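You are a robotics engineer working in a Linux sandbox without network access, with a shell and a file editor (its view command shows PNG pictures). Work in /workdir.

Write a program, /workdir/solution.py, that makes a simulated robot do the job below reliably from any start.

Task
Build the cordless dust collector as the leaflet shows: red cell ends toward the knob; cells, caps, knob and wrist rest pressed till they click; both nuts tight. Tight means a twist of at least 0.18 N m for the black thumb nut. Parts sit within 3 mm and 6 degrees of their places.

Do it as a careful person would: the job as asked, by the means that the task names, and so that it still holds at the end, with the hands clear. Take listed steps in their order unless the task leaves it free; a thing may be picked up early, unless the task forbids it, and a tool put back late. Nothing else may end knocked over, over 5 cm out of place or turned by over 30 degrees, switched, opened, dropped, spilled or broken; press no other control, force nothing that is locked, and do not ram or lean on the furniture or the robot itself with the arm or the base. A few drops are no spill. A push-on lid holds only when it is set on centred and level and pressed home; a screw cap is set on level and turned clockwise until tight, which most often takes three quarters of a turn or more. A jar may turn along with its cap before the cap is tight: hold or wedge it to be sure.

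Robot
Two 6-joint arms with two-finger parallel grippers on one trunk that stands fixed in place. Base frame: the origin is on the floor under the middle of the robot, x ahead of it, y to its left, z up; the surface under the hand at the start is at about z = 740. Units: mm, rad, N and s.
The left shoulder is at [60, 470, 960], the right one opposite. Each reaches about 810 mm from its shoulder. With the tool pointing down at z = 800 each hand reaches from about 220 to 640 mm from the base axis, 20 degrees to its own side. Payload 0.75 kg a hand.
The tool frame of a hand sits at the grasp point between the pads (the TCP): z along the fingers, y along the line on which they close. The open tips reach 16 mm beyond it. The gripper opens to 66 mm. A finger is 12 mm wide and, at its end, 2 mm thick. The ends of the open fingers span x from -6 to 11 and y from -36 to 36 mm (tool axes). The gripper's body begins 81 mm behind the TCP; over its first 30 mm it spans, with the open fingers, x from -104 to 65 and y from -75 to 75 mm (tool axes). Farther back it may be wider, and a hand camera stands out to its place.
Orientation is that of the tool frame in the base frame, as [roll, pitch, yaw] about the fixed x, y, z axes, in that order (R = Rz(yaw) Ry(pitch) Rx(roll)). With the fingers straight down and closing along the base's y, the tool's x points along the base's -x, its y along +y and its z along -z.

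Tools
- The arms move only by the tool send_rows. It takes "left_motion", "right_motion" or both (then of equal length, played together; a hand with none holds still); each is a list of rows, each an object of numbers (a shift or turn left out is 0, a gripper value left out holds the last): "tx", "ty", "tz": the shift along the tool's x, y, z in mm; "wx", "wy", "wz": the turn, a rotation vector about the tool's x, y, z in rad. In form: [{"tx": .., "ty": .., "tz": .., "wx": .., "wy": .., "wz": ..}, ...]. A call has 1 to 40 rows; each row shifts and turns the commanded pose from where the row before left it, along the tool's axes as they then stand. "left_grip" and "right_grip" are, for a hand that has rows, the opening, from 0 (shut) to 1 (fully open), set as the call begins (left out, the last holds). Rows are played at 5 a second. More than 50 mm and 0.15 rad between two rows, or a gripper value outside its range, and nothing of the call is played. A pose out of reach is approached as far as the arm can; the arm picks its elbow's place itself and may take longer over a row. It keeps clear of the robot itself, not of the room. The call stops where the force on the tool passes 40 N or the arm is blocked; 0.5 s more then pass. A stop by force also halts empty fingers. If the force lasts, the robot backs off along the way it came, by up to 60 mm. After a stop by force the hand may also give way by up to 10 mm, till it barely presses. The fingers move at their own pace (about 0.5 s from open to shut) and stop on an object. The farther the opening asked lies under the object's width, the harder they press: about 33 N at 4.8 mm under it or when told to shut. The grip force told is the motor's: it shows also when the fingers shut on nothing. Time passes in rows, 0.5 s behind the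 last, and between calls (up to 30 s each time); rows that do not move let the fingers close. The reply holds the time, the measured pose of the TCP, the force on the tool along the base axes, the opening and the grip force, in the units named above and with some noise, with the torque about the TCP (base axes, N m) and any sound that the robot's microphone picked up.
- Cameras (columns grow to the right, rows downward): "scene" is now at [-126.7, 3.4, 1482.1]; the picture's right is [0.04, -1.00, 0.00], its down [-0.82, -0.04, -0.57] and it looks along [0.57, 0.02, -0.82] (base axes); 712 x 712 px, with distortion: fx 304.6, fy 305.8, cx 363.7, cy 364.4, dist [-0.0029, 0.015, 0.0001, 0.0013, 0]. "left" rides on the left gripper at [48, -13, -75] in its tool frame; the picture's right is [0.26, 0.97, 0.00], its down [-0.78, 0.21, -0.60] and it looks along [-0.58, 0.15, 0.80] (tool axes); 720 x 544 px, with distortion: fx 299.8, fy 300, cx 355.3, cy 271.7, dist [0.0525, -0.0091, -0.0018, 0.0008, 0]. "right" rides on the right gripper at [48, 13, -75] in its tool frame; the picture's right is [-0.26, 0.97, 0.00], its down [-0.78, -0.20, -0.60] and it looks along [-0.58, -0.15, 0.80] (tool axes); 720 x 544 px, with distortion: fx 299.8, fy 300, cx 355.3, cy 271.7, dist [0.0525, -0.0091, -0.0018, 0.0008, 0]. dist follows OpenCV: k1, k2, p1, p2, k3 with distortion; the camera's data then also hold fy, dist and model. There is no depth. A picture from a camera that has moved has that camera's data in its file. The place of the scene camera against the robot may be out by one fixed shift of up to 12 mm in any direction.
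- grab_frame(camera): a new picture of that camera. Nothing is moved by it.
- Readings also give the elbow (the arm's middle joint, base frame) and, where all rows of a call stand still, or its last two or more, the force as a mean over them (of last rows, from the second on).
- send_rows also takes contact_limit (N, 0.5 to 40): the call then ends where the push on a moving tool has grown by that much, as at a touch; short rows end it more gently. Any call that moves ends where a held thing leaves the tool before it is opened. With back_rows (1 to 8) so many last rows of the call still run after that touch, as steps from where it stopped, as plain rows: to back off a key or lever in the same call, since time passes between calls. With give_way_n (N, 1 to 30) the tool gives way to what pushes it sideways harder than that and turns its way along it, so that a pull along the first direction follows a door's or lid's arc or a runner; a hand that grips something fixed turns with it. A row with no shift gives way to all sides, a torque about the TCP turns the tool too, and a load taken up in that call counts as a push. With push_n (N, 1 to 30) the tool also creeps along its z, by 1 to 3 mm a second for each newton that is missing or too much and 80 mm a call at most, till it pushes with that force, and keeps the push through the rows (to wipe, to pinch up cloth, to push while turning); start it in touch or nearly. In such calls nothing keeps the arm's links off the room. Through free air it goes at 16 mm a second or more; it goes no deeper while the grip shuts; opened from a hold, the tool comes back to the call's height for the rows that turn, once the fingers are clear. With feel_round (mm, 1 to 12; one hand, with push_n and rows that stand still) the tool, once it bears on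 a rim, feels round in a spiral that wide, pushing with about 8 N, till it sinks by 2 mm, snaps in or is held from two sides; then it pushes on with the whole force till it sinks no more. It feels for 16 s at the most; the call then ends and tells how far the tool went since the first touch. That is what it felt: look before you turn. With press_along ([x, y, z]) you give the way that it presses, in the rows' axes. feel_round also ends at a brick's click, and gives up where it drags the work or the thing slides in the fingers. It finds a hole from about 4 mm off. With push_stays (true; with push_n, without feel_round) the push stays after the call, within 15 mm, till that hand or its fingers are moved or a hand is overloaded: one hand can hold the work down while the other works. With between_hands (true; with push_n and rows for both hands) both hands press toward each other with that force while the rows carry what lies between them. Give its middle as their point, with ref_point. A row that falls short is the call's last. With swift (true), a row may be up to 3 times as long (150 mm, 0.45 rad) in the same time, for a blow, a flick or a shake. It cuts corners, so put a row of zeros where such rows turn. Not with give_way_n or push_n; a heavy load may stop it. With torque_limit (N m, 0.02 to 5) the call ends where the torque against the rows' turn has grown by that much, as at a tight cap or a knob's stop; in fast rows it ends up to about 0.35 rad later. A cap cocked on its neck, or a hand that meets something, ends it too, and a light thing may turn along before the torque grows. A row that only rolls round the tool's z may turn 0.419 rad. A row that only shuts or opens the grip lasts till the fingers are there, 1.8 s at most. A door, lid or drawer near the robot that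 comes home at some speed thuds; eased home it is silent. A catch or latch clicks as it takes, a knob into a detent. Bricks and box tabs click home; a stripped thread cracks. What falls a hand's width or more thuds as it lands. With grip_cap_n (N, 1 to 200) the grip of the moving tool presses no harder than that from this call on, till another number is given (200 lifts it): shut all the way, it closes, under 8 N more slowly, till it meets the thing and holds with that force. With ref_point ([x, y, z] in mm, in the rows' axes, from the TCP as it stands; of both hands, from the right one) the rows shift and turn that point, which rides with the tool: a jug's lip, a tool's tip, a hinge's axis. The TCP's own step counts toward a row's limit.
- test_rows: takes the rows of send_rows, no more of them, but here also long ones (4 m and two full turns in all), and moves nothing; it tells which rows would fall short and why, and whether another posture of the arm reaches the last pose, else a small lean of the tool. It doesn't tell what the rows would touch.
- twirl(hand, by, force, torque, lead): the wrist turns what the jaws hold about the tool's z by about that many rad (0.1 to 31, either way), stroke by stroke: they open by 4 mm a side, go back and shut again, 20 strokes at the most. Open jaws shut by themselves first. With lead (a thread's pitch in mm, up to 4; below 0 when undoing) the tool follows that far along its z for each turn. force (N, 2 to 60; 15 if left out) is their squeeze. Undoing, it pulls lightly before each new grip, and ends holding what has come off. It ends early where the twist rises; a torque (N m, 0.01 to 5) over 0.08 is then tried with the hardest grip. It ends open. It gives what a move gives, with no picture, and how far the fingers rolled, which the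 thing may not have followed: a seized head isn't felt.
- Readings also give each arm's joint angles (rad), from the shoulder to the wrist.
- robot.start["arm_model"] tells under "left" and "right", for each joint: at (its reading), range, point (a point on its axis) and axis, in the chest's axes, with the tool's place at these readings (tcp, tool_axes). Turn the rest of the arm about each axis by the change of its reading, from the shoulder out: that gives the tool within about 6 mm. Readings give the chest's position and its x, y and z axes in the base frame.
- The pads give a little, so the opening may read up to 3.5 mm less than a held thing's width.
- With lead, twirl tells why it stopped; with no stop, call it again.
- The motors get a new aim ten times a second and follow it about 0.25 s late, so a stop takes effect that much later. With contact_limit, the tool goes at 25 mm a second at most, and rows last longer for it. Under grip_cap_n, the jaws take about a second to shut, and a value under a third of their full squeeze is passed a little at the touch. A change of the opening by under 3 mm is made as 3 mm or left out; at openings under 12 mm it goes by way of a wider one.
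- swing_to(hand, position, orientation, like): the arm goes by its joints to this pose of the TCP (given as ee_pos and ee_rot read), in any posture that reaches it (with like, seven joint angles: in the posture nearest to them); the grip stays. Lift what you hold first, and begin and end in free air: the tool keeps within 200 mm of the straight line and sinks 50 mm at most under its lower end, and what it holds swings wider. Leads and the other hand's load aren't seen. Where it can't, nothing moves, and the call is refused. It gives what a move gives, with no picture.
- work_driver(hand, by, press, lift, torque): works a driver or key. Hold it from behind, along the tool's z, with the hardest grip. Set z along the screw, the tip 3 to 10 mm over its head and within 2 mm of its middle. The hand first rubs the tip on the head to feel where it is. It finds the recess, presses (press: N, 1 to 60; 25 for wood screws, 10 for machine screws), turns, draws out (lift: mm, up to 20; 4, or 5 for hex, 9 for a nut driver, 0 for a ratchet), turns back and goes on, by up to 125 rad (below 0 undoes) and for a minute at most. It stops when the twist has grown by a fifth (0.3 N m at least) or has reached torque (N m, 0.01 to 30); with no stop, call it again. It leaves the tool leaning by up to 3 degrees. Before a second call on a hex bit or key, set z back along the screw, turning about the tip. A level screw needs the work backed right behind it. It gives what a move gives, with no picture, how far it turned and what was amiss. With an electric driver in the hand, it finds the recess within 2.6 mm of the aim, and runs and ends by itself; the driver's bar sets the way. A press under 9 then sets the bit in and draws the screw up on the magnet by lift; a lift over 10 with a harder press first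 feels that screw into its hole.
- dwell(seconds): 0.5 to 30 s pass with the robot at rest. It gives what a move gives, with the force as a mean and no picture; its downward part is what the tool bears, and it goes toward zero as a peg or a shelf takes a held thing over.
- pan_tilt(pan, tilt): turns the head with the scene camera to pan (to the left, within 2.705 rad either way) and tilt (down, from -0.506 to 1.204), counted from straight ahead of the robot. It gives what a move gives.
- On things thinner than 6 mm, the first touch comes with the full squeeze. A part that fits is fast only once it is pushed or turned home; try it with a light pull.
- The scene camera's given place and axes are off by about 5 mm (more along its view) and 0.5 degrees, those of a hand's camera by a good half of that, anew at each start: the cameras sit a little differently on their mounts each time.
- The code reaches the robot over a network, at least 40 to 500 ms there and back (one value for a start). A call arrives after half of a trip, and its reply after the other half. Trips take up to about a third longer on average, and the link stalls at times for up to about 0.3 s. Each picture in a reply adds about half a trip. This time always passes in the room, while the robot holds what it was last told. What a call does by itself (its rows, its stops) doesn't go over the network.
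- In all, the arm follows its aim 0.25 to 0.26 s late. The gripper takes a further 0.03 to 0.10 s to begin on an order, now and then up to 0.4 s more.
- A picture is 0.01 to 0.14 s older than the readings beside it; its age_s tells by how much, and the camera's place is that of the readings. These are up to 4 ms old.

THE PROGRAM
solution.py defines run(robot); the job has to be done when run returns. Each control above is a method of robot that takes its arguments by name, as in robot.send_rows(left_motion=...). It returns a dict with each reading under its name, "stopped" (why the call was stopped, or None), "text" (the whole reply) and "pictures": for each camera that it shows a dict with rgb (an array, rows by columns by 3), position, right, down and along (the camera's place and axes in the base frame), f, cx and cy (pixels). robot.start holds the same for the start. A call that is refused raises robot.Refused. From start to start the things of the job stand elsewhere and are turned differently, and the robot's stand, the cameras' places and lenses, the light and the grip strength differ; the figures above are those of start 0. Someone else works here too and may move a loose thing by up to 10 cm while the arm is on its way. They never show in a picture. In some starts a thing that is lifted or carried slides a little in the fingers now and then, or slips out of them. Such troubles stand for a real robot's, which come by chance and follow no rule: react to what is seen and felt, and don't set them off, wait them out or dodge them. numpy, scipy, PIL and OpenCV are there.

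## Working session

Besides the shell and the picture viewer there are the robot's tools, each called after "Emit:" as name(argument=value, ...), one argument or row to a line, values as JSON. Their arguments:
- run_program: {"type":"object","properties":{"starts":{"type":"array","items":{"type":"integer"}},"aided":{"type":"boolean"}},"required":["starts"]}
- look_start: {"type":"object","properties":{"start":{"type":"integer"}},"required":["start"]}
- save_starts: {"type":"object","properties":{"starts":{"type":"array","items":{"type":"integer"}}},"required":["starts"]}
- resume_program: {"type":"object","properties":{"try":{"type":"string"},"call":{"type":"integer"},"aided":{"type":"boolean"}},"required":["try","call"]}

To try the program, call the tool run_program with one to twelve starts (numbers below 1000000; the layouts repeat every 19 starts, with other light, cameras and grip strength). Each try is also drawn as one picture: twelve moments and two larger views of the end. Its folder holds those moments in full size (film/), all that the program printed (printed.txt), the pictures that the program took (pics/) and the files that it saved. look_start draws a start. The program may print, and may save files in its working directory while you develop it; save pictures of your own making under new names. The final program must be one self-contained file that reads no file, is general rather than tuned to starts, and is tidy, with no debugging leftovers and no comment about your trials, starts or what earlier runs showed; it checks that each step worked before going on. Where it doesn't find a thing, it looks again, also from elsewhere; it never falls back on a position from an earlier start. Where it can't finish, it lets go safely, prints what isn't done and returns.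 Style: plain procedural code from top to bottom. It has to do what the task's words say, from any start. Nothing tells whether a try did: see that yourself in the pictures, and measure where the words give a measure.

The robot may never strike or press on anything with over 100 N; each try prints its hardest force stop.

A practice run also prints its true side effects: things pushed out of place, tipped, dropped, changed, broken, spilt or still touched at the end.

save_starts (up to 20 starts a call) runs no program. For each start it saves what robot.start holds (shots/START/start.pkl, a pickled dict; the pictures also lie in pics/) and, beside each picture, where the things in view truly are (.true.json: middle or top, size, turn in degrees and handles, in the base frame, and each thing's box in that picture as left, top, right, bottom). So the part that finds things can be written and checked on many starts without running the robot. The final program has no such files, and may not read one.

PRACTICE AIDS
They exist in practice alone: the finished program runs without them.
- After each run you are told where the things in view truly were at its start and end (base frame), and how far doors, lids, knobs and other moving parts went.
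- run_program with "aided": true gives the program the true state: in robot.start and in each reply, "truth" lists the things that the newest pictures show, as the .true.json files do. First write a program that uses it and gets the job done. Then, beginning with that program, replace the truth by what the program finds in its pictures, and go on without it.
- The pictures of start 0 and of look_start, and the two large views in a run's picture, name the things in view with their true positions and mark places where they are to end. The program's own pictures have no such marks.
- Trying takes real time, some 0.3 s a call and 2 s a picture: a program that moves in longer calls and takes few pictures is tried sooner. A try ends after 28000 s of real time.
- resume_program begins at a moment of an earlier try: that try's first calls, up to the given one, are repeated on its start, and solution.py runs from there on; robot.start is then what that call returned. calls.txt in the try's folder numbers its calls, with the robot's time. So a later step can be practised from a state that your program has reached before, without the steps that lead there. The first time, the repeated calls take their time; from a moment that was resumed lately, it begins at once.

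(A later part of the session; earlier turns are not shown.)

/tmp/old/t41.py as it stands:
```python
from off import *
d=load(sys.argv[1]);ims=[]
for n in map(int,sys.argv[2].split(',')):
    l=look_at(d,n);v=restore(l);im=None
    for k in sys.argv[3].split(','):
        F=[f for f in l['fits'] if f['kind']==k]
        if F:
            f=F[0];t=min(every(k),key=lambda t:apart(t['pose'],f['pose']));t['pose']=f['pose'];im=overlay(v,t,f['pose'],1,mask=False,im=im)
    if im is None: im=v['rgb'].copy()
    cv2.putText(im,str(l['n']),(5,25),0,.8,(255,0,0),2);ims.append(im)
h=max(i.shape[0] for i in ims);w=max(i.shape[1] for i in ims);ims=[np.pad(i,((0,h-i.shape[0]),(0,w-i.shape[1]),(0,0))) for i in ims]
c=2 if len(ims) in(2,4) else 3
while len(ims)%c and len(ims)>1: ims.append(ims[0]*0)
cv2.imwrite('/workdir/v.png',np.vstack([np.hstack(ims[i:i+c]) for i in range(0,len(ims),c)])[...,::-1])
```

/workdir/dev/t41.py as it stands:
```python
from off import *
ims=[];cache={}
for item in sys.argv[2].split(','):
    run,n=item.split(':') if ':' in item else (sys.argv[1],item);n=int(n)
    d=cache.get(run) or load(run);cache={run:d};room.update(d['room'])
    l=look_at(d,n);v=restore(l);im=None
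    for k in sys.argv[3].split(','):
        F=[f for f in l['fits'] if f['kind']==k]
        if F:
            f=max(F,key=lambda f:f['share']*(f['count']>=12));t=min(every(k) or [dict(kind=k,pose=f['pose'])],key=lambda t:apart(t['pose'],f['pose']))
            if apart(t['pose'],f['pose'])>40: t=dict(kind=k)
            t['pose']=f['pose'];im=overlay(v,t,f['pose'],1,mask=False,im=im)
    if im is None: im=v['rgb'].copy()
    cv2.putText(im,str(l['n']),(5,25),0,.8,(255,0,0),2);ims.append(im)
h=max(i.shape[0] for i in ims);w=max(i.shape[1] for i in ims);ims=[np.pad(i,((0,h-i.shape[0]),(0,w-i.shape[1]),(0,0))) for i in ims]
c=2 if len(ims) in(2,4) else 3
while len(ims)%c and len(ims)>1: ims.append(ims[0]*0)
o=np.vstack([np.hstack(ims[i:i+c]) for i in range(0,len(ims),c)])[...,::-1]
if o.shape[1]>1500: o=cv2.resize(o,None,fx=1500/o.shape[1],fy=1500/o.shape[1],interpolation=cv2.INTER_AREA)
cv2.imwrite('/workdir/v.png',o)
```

```bash
cd /workdir; ls -la --time-style=full-iso runs/040_start*/trace.txt; sed -n '/install grille/,$p' runs/040_start57/trace.txt | cut -c1-230 | head -120
```

```text
-rw-r--r-- 1 agent agent 17240 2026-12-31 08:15:25.014021143 +0000 runs/040_start57/trace.txt
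-rw-r--r-- 1 agent agent 10961 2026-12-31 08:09:20.398009869 +0000 runs/040_start58/trace.txt
-rw-r--r-- 1 agent agent 12160 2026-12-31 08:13:55.290018369 +0000 runs/040_start59/trace.txt
-rw-r--r-- 1 agent agent 12301 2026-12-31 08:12:52.386016424 +0000 runs/040_start61/trace.txt
-rw-r--r-- 1 agent agent 11115 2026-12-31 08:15:36.906021511 +0000 runs/040_start63/trace.txt
-rw-r--r-- 1 agent agent 12653 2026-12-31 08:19:42.670029109 +0000 runs/040_start66/trace.txt
-rw-r--r-- 1 agent agent  9738 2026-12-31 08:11:44.726014332 +0000 runs/040_start71/trace.txt
-rw-r--r-- 1 agent agent  9661 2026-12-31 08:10:51.318012681 +0000 runs/040_start72/trace.txt
-rw-r--r-- 1 agent agent  9786 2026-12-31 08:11:04.726013095 +0000 runs/040_start73/trace.txt
-rw-r--r-- 1 agent agent 10249 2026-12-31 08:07:36.918006670 +0000 runs/040_start75/trace.txt
CP 418 install grille
PLAN nut cost 2.8 right lean 8 along 0 [461.0 -312.3] -> stop [-130.5 40.0] call 418 t 574.2
 grasp 425 [1.4 -0.3 -0.6 -0.1 0.1 0.1] 24.8
  base 0.52/119 [0.0 0.0 -0.4 0.3 0.2 0.1]
PLAN nut cost 0.2 left lean 8 along 0 [393.7 13.2] ->  [-130.5 40.0] call 436 t 602.9
 grasp 443 [-0.5 -0.1 -0.4 -0.0 0.0 0.4] 24.5
  push 5 454 [0.3 -0.1 11.5] -> [-0.0 1.4 8.6] F [1.3 -1.9 3.6]
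  push 4 457 [0.2 1.3 5.1] -> [0.3 1.4 5.0] F [0.2 0.8 17.3]
STROKE left 0 5.74
 grasp 469 [0.8 -1.0 0.2 -0.4 -0.3 0.0] 24.8
  stroke 471 h 6.0 0.85/44 turned 5.60 False tq 0.1 0.09 moved [0.8 1.3 -1.3] base [346.1 47.4 -80.7]
 grasp 482 [0.3 0.5 0.1 -0.1 -0.2 0.3] 24.8
  stroke 484 h 5.3 0.83/43 turned 5.60 False tq 0.12 0.18 moved [-0.0 0.3 -1.0] base [345.7 47.4 -80.6]
 grasp 497 [0.4 0.0 0.2 -0.0 -0.2 -0.1] 24.1
  stroke 499 h 4.2 0.77/40 turned 5.60 False tq 0.11 0.11 moved [0.4 0.7 -1.1] base [345.5 47.2 -80.6]
 grasp 510 [0.4 -0.4 -0.0 0.0 -0.2 -0.0] 24.5
  stroke 512 h 3.1 0.79/41 turned 5.60 False tq 0.09 0.19 moved [0.4 0.7 -1.0] base [345.5 47.5 -80.5]
 grasp 522 [1.6 -0.5 -0.8 -0.1 -0.4 -0.0] 24.8
  stroke 524 h 2.5 0.77/40 turned 5.60 False tq 0.1 0.08 moved [-0.0 0.8 -0.9] base [345.2 47.4 -80.4]
 grasp 534 [0.7 -0.6 0.1 -0.0 -0.1 0.2] 24.5
  stroke 537 h 1.5 0.77/41 turned 5.67 False tq 0.12 0.1 0.12 moved [0.4 0.7 -1.2] base [345.0 47.8 -80.4]
 grasp 549 [0.2 0.2 -0.1 -0.2 -0.3 0.1] 24.1
  TEXT 551 row 29 (left hand): the torque grew by the amount asked
  stroke 551 h 0.9 0.79/42 turned 4.75 True tq 0.13 -0.54 moved [5.2 3.7 -0.8] base [345.3 47.5 -80.3]
 grasp 560 [0.9 -0.8 0.8 -0.1 0.0 0.0] 24.1
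  stroke 563 h 0.4 0.68/36 turned 0.20 True tq 0.4 0.46 0.58 moved [-0.0 0.3 -0.9] base [344.7 47.8 -80.3]
CP 565 install nut
PLAN nut cost 2.3 right lean 8 along 0 [362.5 -368.9] ->  [94.5 40.0] call 565 t 890.0
 grasp 579 [1.2 0.8 -0.2 0.2 -0.1 -0.4] 26.9
  held 0.83/40 [-0.8 -0.5 -3.5 -3.9 0.0 -0.0]
## 584 Trying again: the nut is not in the fingers as it should be.
TRACED [-32.1 10.9 0.3 -0.2 -0.0 7.5]
  base 0.75/205 [2.0 0.7 -0.4 0.3 -0.1 0.8]
PLAN nut cost 2.3 right lean 8 along 0 [362.4 -367.1] ->  [94.5 40.0] call 600 t 966.4
 notice 603 nut True 0.88/37 [362.4 -367.1 744.0] [-2.3 -8.6 -1.3] tilt 0.0
## 610 Trying again: the fingers did not get down beside the nut.
PLAN nut cost 9.2 right lean 8 along 0 [360.1 -374.5] ->  [94.5 40.0] call 615 t 997.5
## 622 Trying again: the fingers did not get down beside the nut.
PLAN nut cost 16.2 right lean 8 along 0 [359.9 -374.6] ->  [94.5 40.0] call 627 t 1023.2
## 637 Trying again: the fingers did not get down beside the nut.
PLAN nut cost 18.6 right lean 15 along 0 [360.3 -374.7] ->  [94.5 40.0] call 642 t 1051.4
 grasp 650 [1.7 -0.9 0.7 -0.3 -0.4 0.6] 24.5
  base 0.49/92 [-1.4 0.1 0.5 -0.3 -0.2 -0.2]
  base 0.52/84 [-0.0 0.1 -0.1 -0.0 -0.1 -0.0]
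  push 5 662 [0.8 -0.1 12.9] -> [0.4 -0.4 12.8] F [1.5 0.6 7.9]
  TEXT 663 the right : [-3.2, -3.6, -6.3] | row 3 (right hand): sank
  base 0.44/80 [1.0 -1.4 0.6 -0.0 0.0 -0.9]
  push 4 666 [-0.8 -1.3 5.6] -> [-0.8 -1.4 5.6] F [0.2 1.3 16.8]
STROKE left 0 5.250000000000001
 grasp 679 [-0.6 0.5 -7.0 0.2 0.3 0.4] 24.8
  stroke 680 h 5.9 0.78/32 turned 5.18 False tq 0.09 moved [1.8 0.5 6.3] base [349.2 79.7 -72.7]
## 685 Trying again: the nut does not show on its stud.
STROKE right 0 3.99
## 693 Trying again: the nut does not show on its stud.
PLAN nut cost 0.2 left lean 8 along 0 [415.4 -0.8] ->  [94.5 40.0] call 697 t 1173.5
 notice 699 nut False 0.47/18 [415.4 -0.8 839.8] [0.0 0.0 0.0] tilt 0.0
## 699 Trying again: the nut is not where it was.
 confirm 706 nut False 0.72/18 [415.4 -0.8 839.8] [0.0 0.0 0.0] tilt 0.0
 confirm 711 nut False 0.50/11 [356.0 4.0 760.0] [0.0 0.0 0.0] tilt 0.0
 confirm 713 nut False 0.19/5 [782.0 254.0 740.0] [0.0 0.0 0.0] tilt 0.0
 confirm 717 nut False 0.23/6 [506.0 14.0 740.0] [0.0 0.0 0.0] tilt 0.0
 confirm 719 nut False 0.34/10 [302.0 662.0 740.0] [0.0 0.0 0.0] tilt 0.0
 confirm 724 nut False 0.33/9 [660.0 -180.0 740.0] [0.0 0.0 0.0] tilt 0.0
 confirm 726 nut False 0.34/10 [672.0 -234.0 740.0] [0.0 0.0 0.0] tilt 0.0
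 confirm 735 nut False 0.39/13 [370.0 6.0 760.0] [0.0 0.0 0.0] tilt 0.0
 confirm 737 nut False 0.20/5 [792.0 264.0 740.0] [0.0 0.0 0.0] tilt 0.0
 confirm 741 nut False 0.41/12 [312.0 652.0 740.0] [0.0 0.0 0.0] tilt 0.0
 confirm 743 nut False 0.41/12 [462.0 654.0 740.0] [0.0 0.0 0.0] tilt 0.0
 confirm 747 nut False 0.47/14 [556.0 660.0 740.0] [0.0 0.0 0.0] tilt 0.0
 confirm 749 nut False 0.52/16 [696.0 482.0 740.0] [0.0 0.0 0.0] tilt 0.0
 confirm 754 nut False 0.34/11 [432.0 -52.0 740.0] [0.0 0.0 0.0] tilt 0.0
 confirm 756 nut False 0.19/5 [764.0 -206.0 740.0] [0.0 0.0 0.0] tilt 0.0
 confirm 762 nut False 0.27/7 [496.0 -62.0 740.0] [0.0 0.0 0.0] tilt 0.0
 confirm 764 nut False 0.38/5 [362.0 -8.0 760.0] [0.0 0.0 0.0] tilt 0.0
FOUND None nut[302.0 662.0 740.0]
 SEARCHED 766 nut ['[302.0 662.0 740.0]']
PLAN nut cost 0.2 left lean 8 along 0 [302.0 662.0] ->  [94.5 40.0] call 766 t 1329.7
 notice 768 nut False 0.33/14 [302.0 662.0 740.0] [0.0 0.0 0.0] tilt 0.0
## 768 Trying again: the nut is not where it was.
 confirm 775 nut False 0.39/11 [302.0 662.0 740.0] [0.0 0.0 0.0] tilt 0.0
 confirm 779 nut False 0.43/12 [418.0 668.0 740.0] [0.0 0.0 0.0] tilt 0.0
 confirm 781 nut False 0.34/10 [322.0 664.0 740.0] [0.0 0.0 0.0] tilt 0.0
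 confirm 785 nut False 0.22/6 [506.0 14.0 740.0] [0.0 0.0 0.0] tilt 0.0
 confirm 787 nut False 0.36/10 [252.0 666.0 740.0] [0.0 0.0 0.0] tilt 0.0
 confirm 792 nut False 0.32/9 [658.0 -174.0 740.0] [0.0 0.0 0.0] tilt 0.0
 confirm 794 nut False 0.34/10 [674.0 -232.0 740.0] [0.0 0.0 0.0] tilt 0.0
 confirm 803 nut False 0.21/5 [788.0 260.0 740.0] [0.0 0.0 0.0] tilt 0.0
 confirm 805 nut False 0.41/7 [370.0 4.0 760.0] [0.0 0.0 0.0] tilt 0.0
 confirm 809 nut False 0.62/5 [294.0 152.0 760.0] [0.0 0.0 0.0] tilt 0.0
 confirm 811 nut False 0.38/11 [462.0 652.0 740.0] [0.0 0.0 0.0] tilt 0.0
 confirm 815 nut False 0.34/10 [556.0 660.0 740.0] [0.0 0.0 0.0] tilt 0.0
 confirm 817 nut False 0.48/15 [696.0 482.0 740.0] [0.0 0.0 0.0] tilt 0.0
 confirm 822 nut False 0.62/5 [428.0 -58.0 740.0] [0.0 0.0 0.0] tilt 0.0
 confirm 824 nut False 0.19/5 [766.0 -208.0 740.0] [0.0 0.0 0.0] tilt 0.0
 confirm 830 nut False 0.20/5 [498.0 -62.0 740.0] [0.0 0.0 0.0] tilt 0.0
 confirm 832 nut False 0.38/12 [362.0 -10.0 760.0] [0.0 0.0 0.0] tilt 0.0
FOUND None nut[302.0 662.0 740.0]
 SEARCHED 834 nut ['[302.0 662.0 740.0]']
PLAN nut cost 0.2 left lean 8 along 0 [302.0 662.0] ->  [94.5 40.0] call 834 t 1469.5
 notice 836 nut False 0.33/14 [302.0 662.0 740.0] [0.0 0.0 0.0] tilt 0.0
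## 836 Trying again: the nut is not where it was.
 confirm 843 nut False 0.32/9 [302.0 662.0 740.0] [0.0 0.0 0.0] tilt 0.0
 confirm 847 nut False 0.38/11 [418.0 668.0 740.0] [0.0 0.0 0.0] tilt 0.0
 confirm 849 nut False 0.38/11 [324.0 664.0 740.0] [0.0 0.0 0.0] tilt 0.0
 confirm 853 nut False 0.30/8 [508.0 14.0 740.0] [0.0 0.0 0.0] tilt 0.0
 confirm 855 nut False 0.28/8 [252.0 666.0 740.0] [0.0 0.0 0.0] tilt 0.0
 confirm 860 nut False 0.31/9 [676.0 -234.0 740.0] [0.0 0.0 0.0] tilt 0.0
 confirm 862 nut False 0.38/10 [662.0 -178.0 740.0] [0.0 0.0 0.0] tilt 0.0
 confirm 871 nut False 0.50/15 [370.0 8.0 760.0] [0.0 0.0 0.0] tilt 0.0
 confirm 873 nut False 0.19/5 [790.0 262.0 740.0] [0.0 0.0 0.0] tilt 0.0
 confirm 877 nut False 0.45/13 [462.0 654.0 740.0] [0.0 0.0 0.0] tilt 0.0
 confirm 879 nut False 0.48/14 [310.0 652.0 740.0] [0.0 0.0 0.0] tilt 0.0
 confirm 883 nut False 0.38/11 [558.0 660.0 740.0] [0.0 0.0 0.0] tilt 0.0
 confirm 885 nut False 0.45/13 [680.0 666.0 740.0] [0.0 0.0 0.0] tilt 0.0
 confirm 890 nut False 0.70/7 [432.0 -50.0 740.0] [0.0 0.0 0.0] tilt 0.0
 confirm 892 nut False 0.19/5 [764.0 -210.0 740.0] [0.0 0.0 0.0] tilt 0.0
 confirm 898 nut False 0.20/5 [496.0 -62.0 740.0] [0.0 0.0 0.0] tilt 0.0
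 confirm 900 nut False 0.36/13 [362.0 -8.0 760.0] [0.0 0.0 0.0] tilt 0.0
FOUND None nut[302.0 662.0 740.0]
 SEARCHED 902 nut ['[302.0 662.0 740.0]']
```

```bash
cd /workdir/dev; python3 t41.py 040_start57 573,581,584,655,664,675,685,693,699 base,nut; sed -n '575,700p' ../runs/040_start57/calls.txt | cut -c1-100 | awk 'NR%1==0' | paste - - | head -5
```

```text
575 916.8 s send_rows	576 917.6 s send_rows
577 918.7 s send_rows	578 919.5 s send_rows
579 920.7 s send_rows	580 922.2 s send_rows
581 922.3 s grab_frame	582 924.0 s send_rows
583 928.1 s send_rows	584 928.2 s grab_frame
```

View /workdir/v.png

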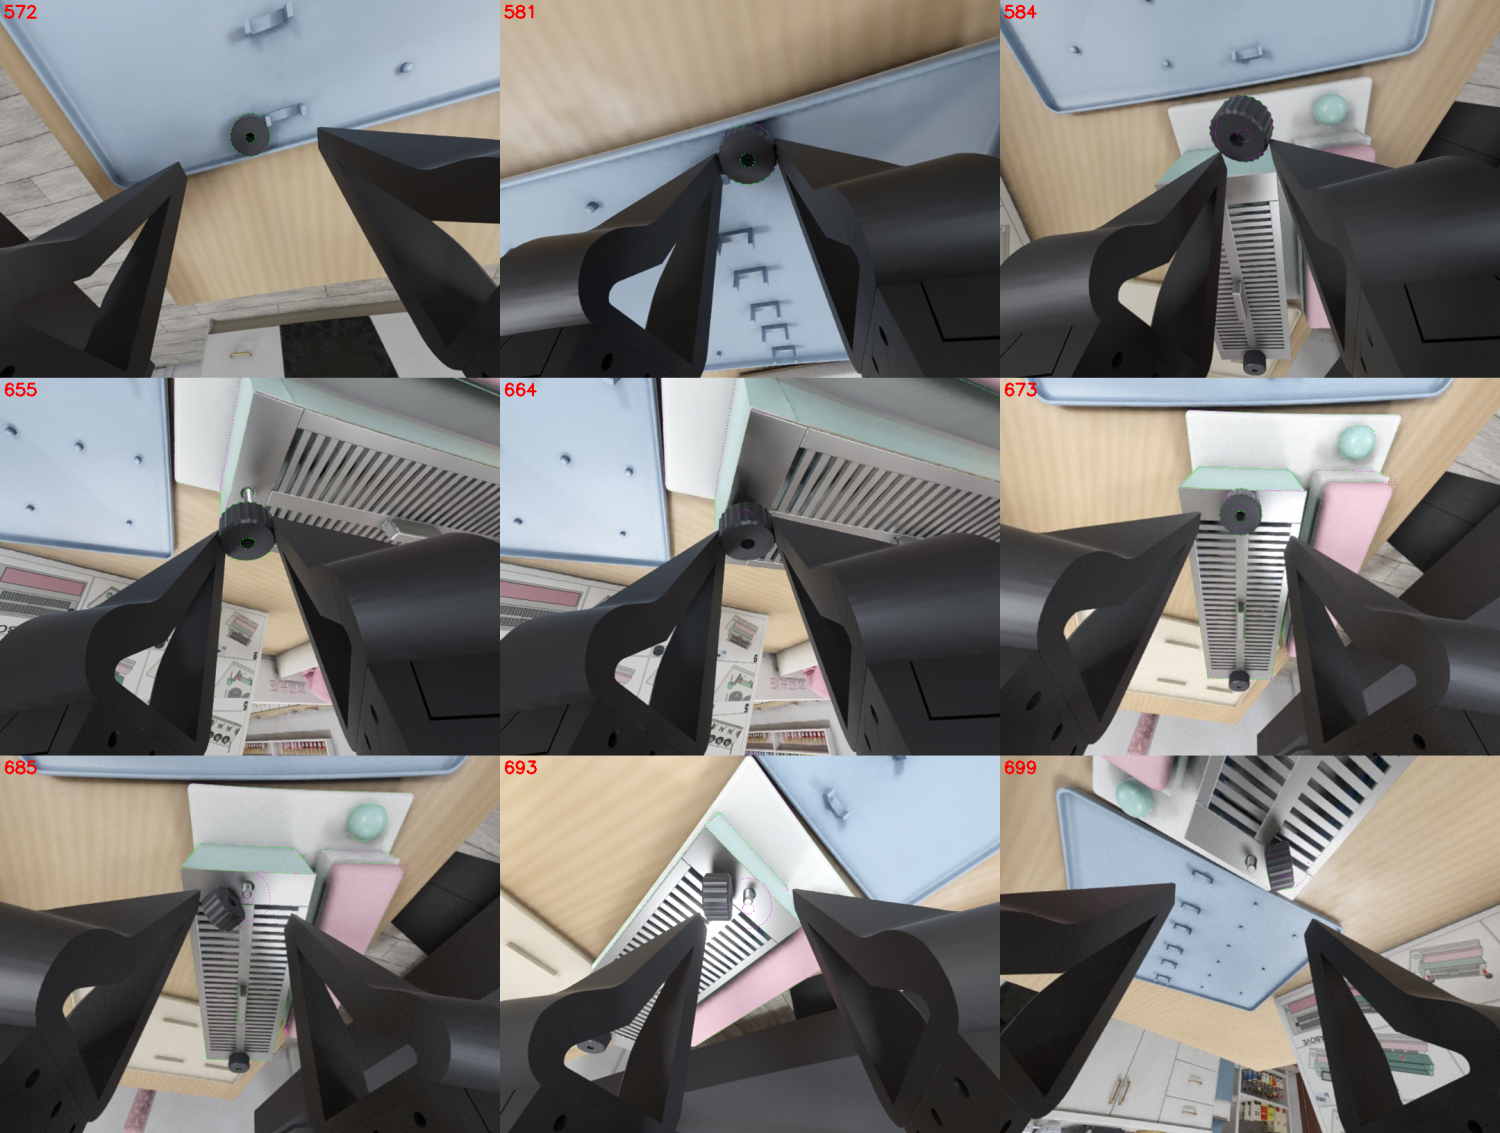

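```bash
cd /workdir/dev; cat t42.py; python3 t42.py 040_start57 668 685 left; grep -h "grasp" ../runs/040_start*/trace.txt | awk '{gsub(/[\[\]]/,""); if ($5<-2||$5>2) print}'
```

```text
from off import *
d=load(sys.argv[1]);lo,hi=map(int,sys.argv[2:4])
for c in d['calls']:
    if lo<=c['n']<=hi:
        r=c['reply'];h=sys.argv[4]
        print(c['n'],c['name'],{k:v for k,v in c['args'].items() if k not in('position','like','orientation')},r.get('clock'),r.get(h+'_ee_pos'),r.get(h+'_joint angles'),r.get(h+'_opening'),r.get(h+'_wrist_force'),r.get('stopped'))
for p in d['plays']:
    if lo<=p['n']<=hi: print(p['n'],p['q0'],p['aims'][-1],p['trim']*1000)
668 send_rows {'right_grip': 0.5575757575757575} 1093.1 [313.6, 596.5, 1055.2] [-0.459, -0.246, 0.0, 1.852, -0.005, 1.543, 0.007] 65.6 [0.7, 1.0, 1.6] None
669 send_rows {} 1094.1 [313.6, 596.5, 1055.2] [-0.459, -0.246, 0.0, 1.852, -0.005, 1.543, 0.007] 65.6 [1.7, -0.5, 1.3] None
670 swing_to {'hand': 'right'} 1095.0 [313.6, 596.5, 1055.2] [-0.459, -0.246, 0.0, 1.852, -0.005, 1.543, 0.007] 65.6 [1.3, 0.9, 0.0] None
671 send_rows {} 1100.8 [313.5, 596.4, 1055.0] [-0.459, -0.246, 0.0, 1.852, -0.005, 1.543, 0.007] 65.6 [1.1, 1.1, 0.6] None
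672 send_rows {'left_grip': 0.6666666666666666} 1106.3 [410.6, 2.1, 903.6] [0.911, 0.963, 0.0, 0.538, 0.047, 1.614, 2.578] 43.5 [-1.4, 0.6, -0.2] None
673 grab_frame {'camera': 'left'} None None None None None None
674 send_rows {'left_grip': 0.5575757575757575} 1107.8 [411.9, 1.6, 874.0] [0.911, 1.023, 0.0, 0.522, 0.044, 1.602, 2.587] 36.7 [-11.5, 14.0, -0.9] None
675 send_rows {} 1108.7 [410.9, 3.5, 873.5] [0.911, 1.012, 0.0, 0.543, 0.042, 1.597, 2.595] 36.7 [4.4, -6.3, -4.2] None
676 send_rows {} 1109.5 [412.0, 1.5, 883.9] [0.911, 1.002, 0.0, 0.529, 0.045, 1.604, 2.595] 36.7 [-0.7, 0.1, -3.7] None
677 send_rows {} 1110.3 [411.7, 1.8, 877.6] [0.911, 1.005, 0.0, 0.545, 0.044, 1.592, 2.585] 36.7 [-4.8, 6.3, -0.6] None
678 send_rows {} 1111.5 [411.5, 2.8, 858.1] [0.911, 1.011, 0.0, 0.597, 0.044, 1.539, 2.599] 36.7 [9.7, -13.1, 0.1] None
679 send_rows {'left_grip': 0.0} 1112.8 [411.9, 3.1, 858.2] [0.909, 1.011, 0.0, 0.599, 0.045, 1.538, 2.599] 24.8 [-3.7, 3.9, -0.2] None
680 send_rows {'torque_limit': 0.22} 1121.2 [413.6, 3.7, 864.4] [0.909, 1.002, 0.0, 0.595, 0.038, 1.541, -2.583] 24.8 [0.4, -2.1, 1.5] None
681 send_rows {'left_grip': 0.6666666666666666} 1122.5 [412.9, 4.6, 859.7] [0.909, 0.998, 0.0, 0.616, 0.038, 1.527, -2.588] 43.9 [12.2, -16.8, -1.1] None
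682 send_rows {} 1123.3 [412.6, 5.5, 883.1] [0.908, 0.981, 0.0, 0.571, 0.038, 1.585, -2.588] 43.9 [1.7, -2.2, -3.3] None
683 send_rows {} 1131.7 [413.5, 3.0, 887.5] [0.908, 1.016, 0.0, 0.489, 0.044, 1.637, 2.59] 43.9 [4.2, -5.0, 0.0] None
684 swing_to {'hand': 'left'} 1132.6 [414.1, 2.4, 894.4] [0.908, 1.016, 0.0, 0.466, 0.044, 1.653, 2.59] 43.9 [-9.6, 12.3, -0.6] None
685 grab_frame {'camera': 'left'} None None None None None None
668 [ 0.93  0.71  1.19 -0.02  0.94  0.17] [ 0.94  0.68  1.18 -0.02  0.93  0.17] [ 5.57 -6.07  8.07 -3.39 -2.89  0.86]
669 [ 0.93  0.71  1.19 -0.02  0.94  0.17] [ 0.94  0.62  1.11 -0.02  1.06  0.16] [ 5.57 -6.07  8.07 -3.39 -2.89  0.86]
671 [ 0.93  0.66  1.13 -0.01  1.06  0.16] [-0.45 -0.26  1.85  0.    1.54  0.16] [0. 0. 0. 0. 0. 0.]
672 [-0.46 -0.25  1.85 -0.01  1.54  0.01] [0.91 0.96 0.51 0.04 1.62 2.59] [-0.06 -5.01 -1.32 -0.34  4.12 -2.39]
674 [0.91 0.97 0.53 0.05 1.62 2.58] [0.91 1.01 0.51 0.04 1.6  2.6 ] [-0.06 15.81 -8.47 -0.34  2.13 -2.39]
675 [0.91 1.02 0.52 0.04 1.6  2.59] [0.91 0.97 0.53 0.04 1.6  2.6 ] [-0.06  7.02 -2.78 -1.39  1.92  1.81]
676 [0.91 1.01 0.55 0.04 1.6  2.6 ] [0.91 0.97 0.5  0.04 1.61 2.59] [ -1.56   4.57 -10.47  -1.12   1.92   0.73]
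677 [0.91 1.   0.53 0.05 1.6  2.6 ] [0.9  1.01 0.52 0.04 1.6  2.59] [-3.06  7.92 -8.72 -1.12  0.94 -0.77]
678 [0.91 1.01 0.54 0.04 1.59 2.59] [0.91 0.99 0.57 0.04 1.55 2.61] [ -3.06   7.71 -12.58  -1.71   5.47   4.61]
679 [0.91 1.01 0.6  0.04 1.54 2.6 ] [0.91 0.99 0.57 0.04 1.55 2.6 ] [ -3.06   7.71 -21.6   -1.71  14.06   1.02]
680 [0.91 1.01 0.6  0.05 1.54 2.6 ] [ 0.91  1.    0.56  0.04  1.56 -2.59] [ -3.06   7.71 -21.6   -1.71  14.06   1.02]
681 [ 0.91  1.    0.6   0.04  1.54 -2.58] [ 0.91  0.98  0.57  0.04  1.55 -2.58] [ -3.06   7.71 -21.6   -1.71  14.06   1.02]
682 [ 0.91  1.    0.62  0.04  1.53 -2.59] [ 0.91  0.96  0.52  0.04  1.61 -2.59] [ -3.06   7.71 -21.6   -1.71  14.06   1.02]
683 [ 0.91  0.98  0.57  0.04  1.58 -2.59] [0.91 1.   0.46 0.04 1.65 2.6 ] [ -2.94  15.53 -30.    -1.65  16.85   0.98]
 grasp 679 -0.6 0.5 -7.0 0.2 0.3 0.4 24.8
 grasp 479 -0.8 0.8 2.2 0.2 0.3 0.2 24.6
 grasp 511 -0.6 0.2 -2.1 0.3 0.4 -0.2 25.0
 grasp 534 -1.0 0.1 -2.5 0.1 0.3 -0.3 24.2
 grasp 586 -1.9 2.5 -6.3 0.7 0.6 0.1 25.0
 grasp 631 -0.1 1.1 -4.9 0.2 0.1 0.0 24.2
 grasp 733 -1.0 -0.9 -2.5 -0.4 0.2 -0.1 24.6
 grasp 522 -1.8 1.0 -2.3 0.7 0.4 0.1 24.2
 grasp 543 -0.8 1.3 -4.0 0.4 0.3 -0.1 24.8
 grasp 606 -1.0 0.5 -2.3 -0.0 0.1 -0.1 24.6
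 grasp 618 -0.5 0.2 -4.1 0.3 0.2 -0.2 24.2
 grasp 664 0.2 -0.6 -2.7 0.0 -0.0 0.0 24.4
 grasp 693 -0.4 0.4 -3.0 0.2 0.3 -0.1 24.8
 grasp 730 -1.5 -0.5 -2.8 -0.1 0.5 0.0 24.2
 grasp 800 0.1 0.4 -3.6 -0.0 -0.1 -0.2 24.8
 grasp 852 -0.6 1.1 -2.4 0.5 0.1 -0.2 24.6
 grasp 106 1.4 -0.4 2.6 0.1 -0.3 0.1 24.9
 grasp 184 -0.0 -0.0 -2.2 0.0 0.1 -0.3 16.9
 grasp 485 1.0 0.4 3.0 -0.1 0.0 0.3 24.9
 grasp 494 -0.9 -0.3 -8.1 -0.9 0.5 0.1 24.9
 grasp 504 -0.1 0.0 -2.8 0.1 -0.0 0.2 24.9
 grasp 525 -0.5 -0.3 -2.1 -0.0 -0.0 0.0 24.9
 grasp 544 -1.1 -0.9 -3.8 -0.6 0.1 0.2 24.4
 grasp 627 0.1 -1.1 -2.9 -0.5 0.1 0.3 24.2
 grasp 138 0.8 2.6 -2.6 0.4 0.2 -0.0 24.3
 grasp 797 0.5 0.1 -3.7 0.2 0.1 -0.0 24.7
 grasp 536 0.5 -1.2 -6.9 -0.5 0.3 -0.2 24.6
 grasp 707 0.2 -2.8 -2.1 -0.7 0.4 -0.4 24.3
 grasp 731 -1.0 -1.5 -2.9 -0.2 0.4 -0.1 24.9
 grasp 741 -0.7 -0.7 -2.9 -0.2 0.5 -0.2 24.6
 grasp 762 0.1 -1.8 -2.4 -0.0 0.2 -0.1 24.9
 grasp 857 0.8 0.2 -2.2 0.0 -0.1 -0.0 24.0
 grasp 880 0.2 -0.4 -2.7 -0.3 0.0 0.3 24.9
 grasp 457 -1.3 0.7 -3.0 0.1 0.3 -0.0 24.6
 grasp 659 0.3 -1.1 -2.1 -0.5 0.2 -0.2 24.4
 grasp 79 -2.0 -0.4 -3.7 0.0 0.5 0.0 24.3
 grasp 435 1.4 0.0 2.1 0.2 -0.3 -0.3 24.3
 grasp 323 -0.2 -0.5 -2.6 0.0 -0.0 0.2 22.3
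 grasp 536 -0.7 0.8 -2.8 0.4 0.1 0.2 24.9
```

```bash
cd /workdir; for s in 61 71 72 73 75; do echo "== $s"; grep -v "^CP\|^PLAN\| grasp\|heard: snap$\|push 5\|push 10\|push 18\|push 4\|FOUND\|^DRAG\|stroke.*False" runs/040_start$s/trace.txt | cut -c1-200; done
```

```text
== 61
CALIB 10 [0.6 0.4 0.3 0.7 0.9 0.6]
  base 0.93/360 [-0.1 -3.1 0.6 0.0 0.2 2.9]
 dragged [-10.9 -75.4] 10.8
  off_seat 70 rotor 0.4 0.82/92 [-0.1 -0.3 0.2 -0.1 -0.4 -0.1] 
  off_seat 99 rotor 0.6 0.86/77 [0.6 0.0 -0.0 -0.1 -0.2 -0.2] 
  TEXT 119 the right : [-2.7, -0.9, -25.1] | row 3 (right hand): sank
  at [0.1 0.2 0.0 -0.8 1.1 -0.0]
  off_seat 126 rotor 0.6 0.83/78 [0.6 0.0 0.2 0.2 -0.4 1.0] 
 cramped [-15]
  TEXT 223 the right : [0.1, 0.2, -6.2] | heard: snap | row 3 (right hand): sank
  TEXT 249 the right : [0.1, 0.0, -5.9] | heard: snap | row 3 (right hand): sank
 cramped [-15]
  TEXT 276 the right : [0.0, 0.1, -4.6] | heard: snap | row 3 (right hand): sank
  held 0.93/28 [-2.3 -0.1 -0.9 -0.0 0.5 -0.0]
  push 26 331 [-1.1 -0.3 -0.0] -> [-1.1 -0.2 -1.6] F [-1.9 -4.9 21.8]
  base 0.86/296 [-5.0 8.2 -0.6 0.1 -0.1 -8.7]
 dragged [-29.9 99.3] -25.3
  off_seat 386 housing 0.9 0.70/218 [0.4 -0.0 0.3 -0.3 -0.2 0.2] 
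  off_seat 416 filter 1.3 0.87/108 [0.9 1.0 0.8 -0.2 0.1 -0.0] 
  off_seat 444 grille 3.2 0.92/337 [-1.4 1.1 2.6 -0.4 0.1 0.0] 
  base 0.87/109 [-2.2 1.4 0.6 -0.0 -0.0 0.0]
  off_seat 446 grille 2.8 0.97/315 [1.2 0.3 1.1 0.1 0.8 -0.2] 
  base 0.32/21 [1.1 -0.3 0.9 -0.2 0.1 -0.0]
  off_seat 448 grille 1.2 0.91/368 [0.0 -0.1 0.2 -0.5 0.3 0.0] 
  TEXT 469 the right : [-4.1, -3.6, -6.6] | row 3 (right hand): sank
STROKE right 27 1.6800000000000002
  base 0.81/93 [0.8 0.2 -1.2 0.1 0.1 -1.4]
  base 0.86/102 [0.6 1.0 -1.5 -0.0 -0.0 -0.9]
  TEXT 728 row 11 (right hand): the torque grew by the amount asked
  stroke 728 h 0.4 0.85/45 turned 0.72 True tq -0.25 moved [-1.1 -2.3 -0.4] base [427.1 -12.2 170.2]
  stroke 742 h 0.4 0.81/42 turned 0.26 True tq 0.15 0.31 0.51 0.53 moved [-0.1 -2.2 -0.9] base [427.1 -12.2 170.2]
  base 0.91/193 [-0.5 2.4 -1.1 0.2 -0.1 0.1]
  TEXT 764 the right : [-2.5, -1.4, -6.5] | row 3 (right hand): sank
STROKE right 0 5.74
  TEXT 856 row 25 (right hand): the torque grew by the amount asked
  stroke 856 h 0.8 0.75/39 turned 4.47 True tq 0.11 -0.28 moved [-0.7 0.2 -0.7] base [426.1 -16.1 170.7]
  stroke 873 h -0.0 0.83/44 turned 0.33 True tq 0.3 0.22 0.29 0.45 0.56 moved [-1.2 -0.1 -1.5] base [425.5 -16.3 170.6]
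## 875 The dust collector is built.
cpu 30.654929264
== 71
CALIB 10 [0.8 0.6 0.5 0.8 0.9 0.8]
  base 0.90/341 [2.1 1.3 0.2 -0.0 -0.1 3.1]
 dragged [-82.3 -9.0] 7.0
  held 0.62/76 [0.2 0.0 -0.1 0.1 -0.1 -0.4]
  held 0.61/68 [-0.0 -0.0 0.2 -0.0 -0.4 -0.1]
  off_seat 72 rotor 0.8 0.79/87 [-0.7 0.4 0.5 0.1 -0.4 -2.7] 
  sway 0.04 96 [-0.0 -0.3 3.4] -> [0.2 -0.7 0.3 -0.4 0.1 -0.0] F [3.6 5.2 1.3]
  off_seat 101 rotor 0.6 0.87/93 [0.1 -0.6 0.1 0.2 -0.5 -1.0] 
  off_seat 127 rotor 0.6 0.83/75 [0.4 -0.4 0.2 0.2 -0.1 0.7] 
  TEXT 174 the right : [-1.3, -1.0, -5.3] | row 3 (right hand): sank
  at [-0.8 -0.4 1.8 -0.4 -0.1 0.0]
  TEXT 205 the right : [-1.3, -1.3, -5.4] | row 3 (right hand): sank
  at [-0.2 -0.2 1.3 -0.6 -0.2 -0.0]
  TEXT 234 the right : [0.0, 0.0, -1.2] | heard: snap | row 3 (right hand): sank
 cramped [-15]
 notice 343 housing True 1.00/196 [562.0 362.0 744.0] [-6.8 -6.4 -0.8] tilt 0.0
  off_seat 374 housing 1.5 0.80/181 [1.4 0.3 -0.3 0.3 0.1 0.3] 
  base 0.46/16 [-0.0 -0.3 -0.3 0.0 0.1 0.0]
  base 0.42/15 [-0.2 0.2 -0.1 0.0 0.0 0.0]
  off_seat 403 filter 1.4 0.99/98 [0.6 1.1 0.4 -0.5 -0.4 0.1] 
  held 0.63/174 [-0.6 0.1 -0.4 0.1 0.2 -0.1]
  base 0.45/15 [-0.0 0.4 -0.1 0.0 -0.0 -0.0]
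  TEXT 424 the left : [-0.9, 2.4, -15.2] | row 3 (left hand): sank
  base 0.36/9 [0.0 -0.4 0.1 -0.0 -0.0 -0.0]
  at [-0.5 1.1 0.5 -0.4 -0.2 0.1]
  off_seat 431 grille 1.5 0.97/306 [-1.4 -0.4 0.9 -0.6 -0.1 -0.1] 
  TEXT 467 the left : [0.7, 1.1, -6.5] | row 3 (left hand): sank
STROKE left 0 5.74
  TEXT 561 row 24 (left hand): the torque grew by the amount asked
  stroke 561 h -0.0 0.77/41 turned 4.43 True tq 0.19 -0.32 moved [1.5 1.4 -0.5] base [339.4 29.5 -83.6]
  stroke 576 h -0.5 0.80/43 turned 0.27 True tq 0.29 0.33 0.58 0.64 moved [0.2 -0.6 -0.5] base [339.2 29.3 -83.7]
  TEXT 597 the right : [-2.0, -2.5, -6.3] | row 3 (right hand): sank
STROKE right 0 5.670000000000001
  TEXT 686 row 31 (right hand): the torque grew by the amount asked
  stroke 686 h 0.4 0.82/42 turned 4.88 True tq 0.13 -0.34 moved [-0.3 -0.0 -0.7] base [339.1 29.8 -83.7]
  stroke 699 h -0.2 0.79/42 turned 0.19 True tq 0.32 0.43 0.57 moved [0.5 -0.2 -0.4] base [338.6 30.3 -83.7]
## 701 The dust collector is built.
cpu 30.187461027
== 72
CALIB 10 [0.3 0.5 0.6 0.7 1.0 1.3]
  base 0.95/308 [-2.3 -6.3 0.5 -0.1 0.2 4.3]
 dragged [-104.1 17.2] 11.9
  off_seat 74 rotor 0.7 0.84/93 [0.4 -0.2 0.5 -0.2 -0.4 0.1] 
  off_seat 100 rotor 0.9 0.80/83 [0.1 -0.4 0.6 0.5 -0.3 -0.6] 
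  TEXT 120 the right : [-0.7, -1.5, -25.2] | row 3 (right hand): sank
  at [0.2 -0.1 0.0 -0.1 -0.3 0.0]
  off_seat 127 rotor 0.8 0.86/100 [-0.2 -0.3 0.5 0.3 -0.6 -3.0] 
  base 0.89/251 [1.4 -2.3 -0.9 0.1 0.2 0.5]
  TEXT 178 the right : [-2.3, -1.4, -5.3] | row 3 (right hand): sank
  at [-0.0 -0.6 0.6 -0.2 -0.1 -0.0]
  TEXT 205 the right : [0.3, 0.5, -0.1]
  at [0.1 -0.1 0.8 -0.0 -0.1 -0.0]
 cramped [-15]
  TEXT 231 the right : [-0.2, 0.0, -5.8] | heard: snap | row 3 (right hand): sank
## 247 Trying again: the cell slipped out.
 confirm 255 cell True 1.00/48 [394.3 -357.2 756.2] [0.9 -6.3 1.2] tilt 1.0
 SEARCHED 255 cell ['[400.0 -446.0 756.0]', '[395.2 -363.4 757.4]']
  TEXT 275 the right : [-0.2, 0.0, -5.4] | heard: snap | row 3 (right hand): sank
 cramped [-15]
  held 0.92/66 [0.1 -0.1 0.5 -0.0 3.5 0.2]
  TEXT 300 the right : [-2.0, -2.3, -6.6] | row 3 (right hand): sank
  off_seat 391 housing 0.8 0.74/153 [0.6 0.4 0.0 -0.2 -0.1 -0.0] 
  off_seat 416 filter 1.0 1.00/105 [0.7 0.8 0.6 -0.1 -0.1 -0.1] 
  off_seat 440 grille 1.8 0.92/293 [-0.6 -0.4 1.2 -0.5 -0.1 -0.1] 
  held 0.98/47 [-1.1 -1.1 -0.9 -2.3 1.3 -0.0]
  base 0.82/69 [-2.0 0.9 0.5 0.1 -0.1 -0.1]
  TEXT 461 the right : [-2.5, -3.8, -6.6] | row 3 (right hand): sank
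STROKE left 0 5.670000000000001
  TEXT 557 row 28 (left hand): the torque grew by the amount asked
  stroke 557 h 0.4 0.79/42 turned 4.70 True tq 0.13 -0.36 moved [0.9 0.9 -0.9] base [333.9 -48.5 -77.3]
  stroke 569 h -0.2 0.85/46 turned 0.11 True tq 0.57 0.63 moved [0.2 -0.5 -0.1] base [333.9 -48.6 -77.2]
  base 0.54/119 [-0.7 0.1 -1.2 -0.0 -0.4 -0.1]
  TEXT 594 the right : [-0.7, -1.8, -6.3] | row 3 (right hand): sank
  base 0.53/115 [0.3 -0.3 -0.4 0.0 -0.0 -0.1]
STROKE right 0 5.670000000000001
  TEXT 684 row 24 (right hand): the torque grew by the amount asked
  stroke 684 h 0.3 0.80/39 turned 4.41 True tq 0.1 -0.24 moved [-2.1 0.6 -0.7] base [333.4 -48.2 -77.6]
  stroke 699 h -0.3 0.82/41 turned 0.27 True tq 0.21 0.38 0.48 0.53 moved [-0.2 -0.2 -0.7] base [333.4 -47.8 -77.6]
## 701 The dust collector is built.
cpu 28.551586279
== 73
CALIB 10 [0.5 0.5 0.4 0.7 1.0 0.9]
  base 0.97/225 [2.7 -0.8 -0.1 0.0 -0.0 1.0]
 dragged [-93.8 14.5] 8.9
  off_seat 70 rotor 0.6 0.85/83 [-0.4 -0.4 0.4 0.1 -0.4 -2.6] 
  TEXT 92 the right : [-1.1, -1.3, -25.1] | row 3 (right hand): sank
  at [-0.3 0.3 0.4 -1.0 0.3 0.0]
  off_seat 99 rotor 0.5 0.91/90 [-0.1 0.3 0.4 0.1 -0.2 2.6] 
  TEXT 118 the right : [-2.1, -2.5, -24.9] | row 3 (right hand): sank
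  at [-0.5 -0.6 0.3 -0.2 -0.5 -0.0]
  off_seat 125 rotor 0.7 0.91/92 [-0.6 0.2 0.5 0.3 -0.0 -3.1] 
  TEXT 145 the right : [-1.9, -1.6, -0.9]
  at [-0.6 0.1 0.8 -1.4 -0.5 0.0]
  TEXT 172 the right : [-1.2, -3.1, -5.5] | row 3 (right hand): sank
  at [-0.5 -0.7 1.1 0.1 -0.1 0.0]
  TEXT 203 the right : [-1.9, -3.9, -5.3] | row 3 (right hand): sank
  at [-0.4 -0.7 1.1 -0.0 -0.4 -0.0]
 cramped [-15]
  TEXT 251 the right : [-0.3, 0.0, -5.7] | heard: snap | row 3 (right hand): sank
 notice 258 cell True 0.89/64 [408.0 -396.0 756.0] [-8.6 -2.3 -0.8] tilt 1.0
  TEXT 275 the right : [0.0, 0.0, -4.6] | heard: snap | row 3 (right hand): sank
  TEXT 303 the right : [-0.6, -2.2, -9.1] | row 3 (right hand): sank
  at [0.1 -0.8 0.9 0.1 0.3 0.0]
 notice 312 rest True 0.95/83 [318.0 -302.0 744.0] [-5.6 -7.9 -1.2] tilt 0.0
  push 26 334 [-0.3 -0.7 0.9] -> [-0.6 -0.4 -0.1] F [-0.2 3.4 26.1]
  off_seat 371 housing 0.8 0.72/174 [0.5 0.6 -0.1 0.0 0.0 -0.2] 
  off_seat 399 filter 1.1 1.00/103 [-0.1 -0.1 0.5 -0.1 -0.3 0.1] 
  held 0.59/160 [-0.8 -0.1 0.2 0.2 0.4 0.0]
  base 0.53/23 [-0.0 -0.2 0.0 -0.0 0.0 0.1]
  base 0.67/49 [-8.4 -0.1 -0.3 0.0 -0.0 0.0]
  off_seat 426 grille 1.7 0.92/292 [1.0 -0.4 0.9 -0.7 -0.2 -0.0] 
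  base 0.85/75 [6.2 1.6 -0.0 0.3 -0.1 -0.4]
  TEXT 447 the right : [-1.6, -4.5, -6.6] | row 3 (right hand): sank
STROKE left 0 5.74
  base 0.75/83 [-2.6 -3.7 -1.3 0.0 0.1 -1.0]
  TEXT 541 row 22 (left hand): the torque grew by the amount asked
  stroke 541 h -0.3 0.75/38 turned 4.28 True tq 0.18 -0.24 moved [1.1 1.3 -1.0] base [347.4 3.7 -85.5]
  stroke 553 h -0.7 0.74/39 turned 0.13 True tq 0.43 0.54 moved [0.1 0.5 -0.3] base [347.8 4.1 -85.5]
  base 0.59/175 [0.7 0.3 -0.0 0.1 0.2 0.4]
  base 0.55/184 [-0.1 0.5 0.2 0.0 -0.0 -0.0]
STROKE right 0 5.670000000000001
  TEXT 664 row 30 (right hand): the torque grew by the amount asked
  stroke 664 h 0.3 0.85/39 turned 4.79 True tq 0.16 -0.2 moved [-2.8 1.3 -1.1] base [348.1 2.8 -86.0]
  stroke 676 h -0.5 0.78/38 turned 0.13 True tq 0.51 0.52 moved [1.1 0.2 -0.4] base [347.7 3.0 -86.0]
## 678 The dust collector is built.
cpu 28.565779467
== 75
CALIB 10 [0.6 0.6 0.3 0.5 0.6 0.6]
  base 0.97/385 [1.2 6.9 0.4 0.1 -0.1 -2.9]
 dragged [-73.4 10.6] -8.4
  TEXT 64 the right : [-4.3, -5.6, -25.0] | row 3 (right hand): sank
  base 0.89/251 [-2.5 1.2 -0.0 -0.0 -0.0 0.4]
  at [-0.2 -0.7 0.1 -0.1 0.8 -0.0]
  off_seat 71 rotor 0.8 0.78/79 [0.3 -0.2 0.5 0.0 -0.6 -1.2] 
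 notice 74 rotor True 0.81/131 [688.0 -290.0 740.0] [9.7 -3.0 0.3] tilt 0.0
  held 0.72/95 [0.4 0.5 2.8 -0.0 -0.0 0.2]
  TEXT 91 the right : [-2.2, -4.5, -25.0] | row 3 (right hand): sank
  base 0.85/252 [-2.4 1.2 0.3 0.1 -0.0 0.2]
  at [-0.3 -0.4 0.3 -1.4 0.4 0.0]
  off_seat 98 rotor 0.7 0.86/79 [0.3 0.2 0.5 0.3 0.1 1.2] 
 notice 101 rotor True 0.78/122 [644.0 -144.0 740.0] [10.0 1.6 0.6] tilt 0.0
  TEXT 121 the right : [-2.9, -0.6, -24.8] | row 3 (right hand): sank
  at [0.3 0.5 0.4 -1.8 0.7 0.0]
  off_seat 128 rotor 0.4 0.80/72 [0.2 0.3 0.2 0.2 0.3 -5.5] 
  push 26 153 [-1.4 -1.1 0.5] -> [-1.4 -0.9 -0.4] F [7.1 13.4 27.5]
  base 0.94/347 [-1.3 1.7 -0.3 -0.2 -0.2 0.8]
  TEXT 178 the right : [-1.6, -0.6, -5.3] | row 3 (right hand): sank
  at [-0.5 -0.3 1.1 -0.3 0.4 0.0]
  TEXT 208 the right : [-1.7, -2.0, -5.2] | row 3 (right hand): sank
  at [-0.1 -0.9 1.0 0.5 0.1 0.0]
  TEXT 235 the right : [0.1, 0.3, -5.5] | heard: snap | row 3 (right hand): sank
  TEXT 287 the right : [0.3, 0.0, -5.9] | heard: snap | row 3 (right hand): sank
 notice 294 knob True 1.00/33 [524.0 -458.0 740.0] [11.6 -10.9 -0.4] tilt 0.0
  push 26 340 [-0.3 0.6 -0.1] -> [-0.3 0.0 -0.8] F [-0.5 -0.7 25.2]
 notice 347 rest True 0.96/106 [362.0 -300.0 744.0] [2.6 -8.4 -1.0] tilt 0.0
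  off_seat 407 housing 1.2 0.92/200 [-0.7 -0.9 -0.1 0.1 0.0 -0.0] 
  base 0.51/25 [0.0 0.3 -0.7 0.0 -0.1 0.1]
  base 0.57/26 [0.0 -0.6 0.0 0.0 -0.0 -0.0]
  off_seat 436 filter 1.0 0.99/107 [0.3 -0.4 0.5 -0.2 0.2 0.1] 
  held 0.63/165 [-0.0 -0.1 -0.4 0.1 0.5 -0.1]
  off_seat 462 grille 1.9 0.93/289 [-0.1 -0.5 1.1 0.5 0.2 -0.3] 
  TEXT 482 the right : [-2.6, -3.2, -6.5] | row 3 (right hand): sank
STROKE left 0 5.670000000000001
  TEXT 575 row 26 (left hand): the torque grew by the amount asked
  stroke 575 h 0.9 0.70/37 turned 4.56 True tq 0.08 -0.4 moved [1.1 1.6 -1.1] base [383.0 -9.2 84.1]
  stroke 590 h 0.4 0.81/44 turned 0.27 True tq 0.3 0.41 0.48 0.51 moved [-0.2 0.6 -1.1] base [382.6 -9.2 84.1]
  TEXT 613 the right : [-2.2, -2.2, -6.2] | row 3 (right hand): sank
STROKE right 0 5.74
  TEXT 706 row 30 (right hand): the torque grew by the amount asked
  stroke 706 h 2.3 0.88/43 turned 4.83 True tq 0.12 -0.36 moved [-2.4 1.9 -0.9] base [381.5 -10.2 84.5]
  stroke 721 h 1.7 0.90/44 turned 0.20 True tq 0.39 0.55 0.58 moved [-0.1 0.1 -0.6] base [381.6 -10.5 84.6]
## 723 The dust collector is built.
cpu 26.776264629
```

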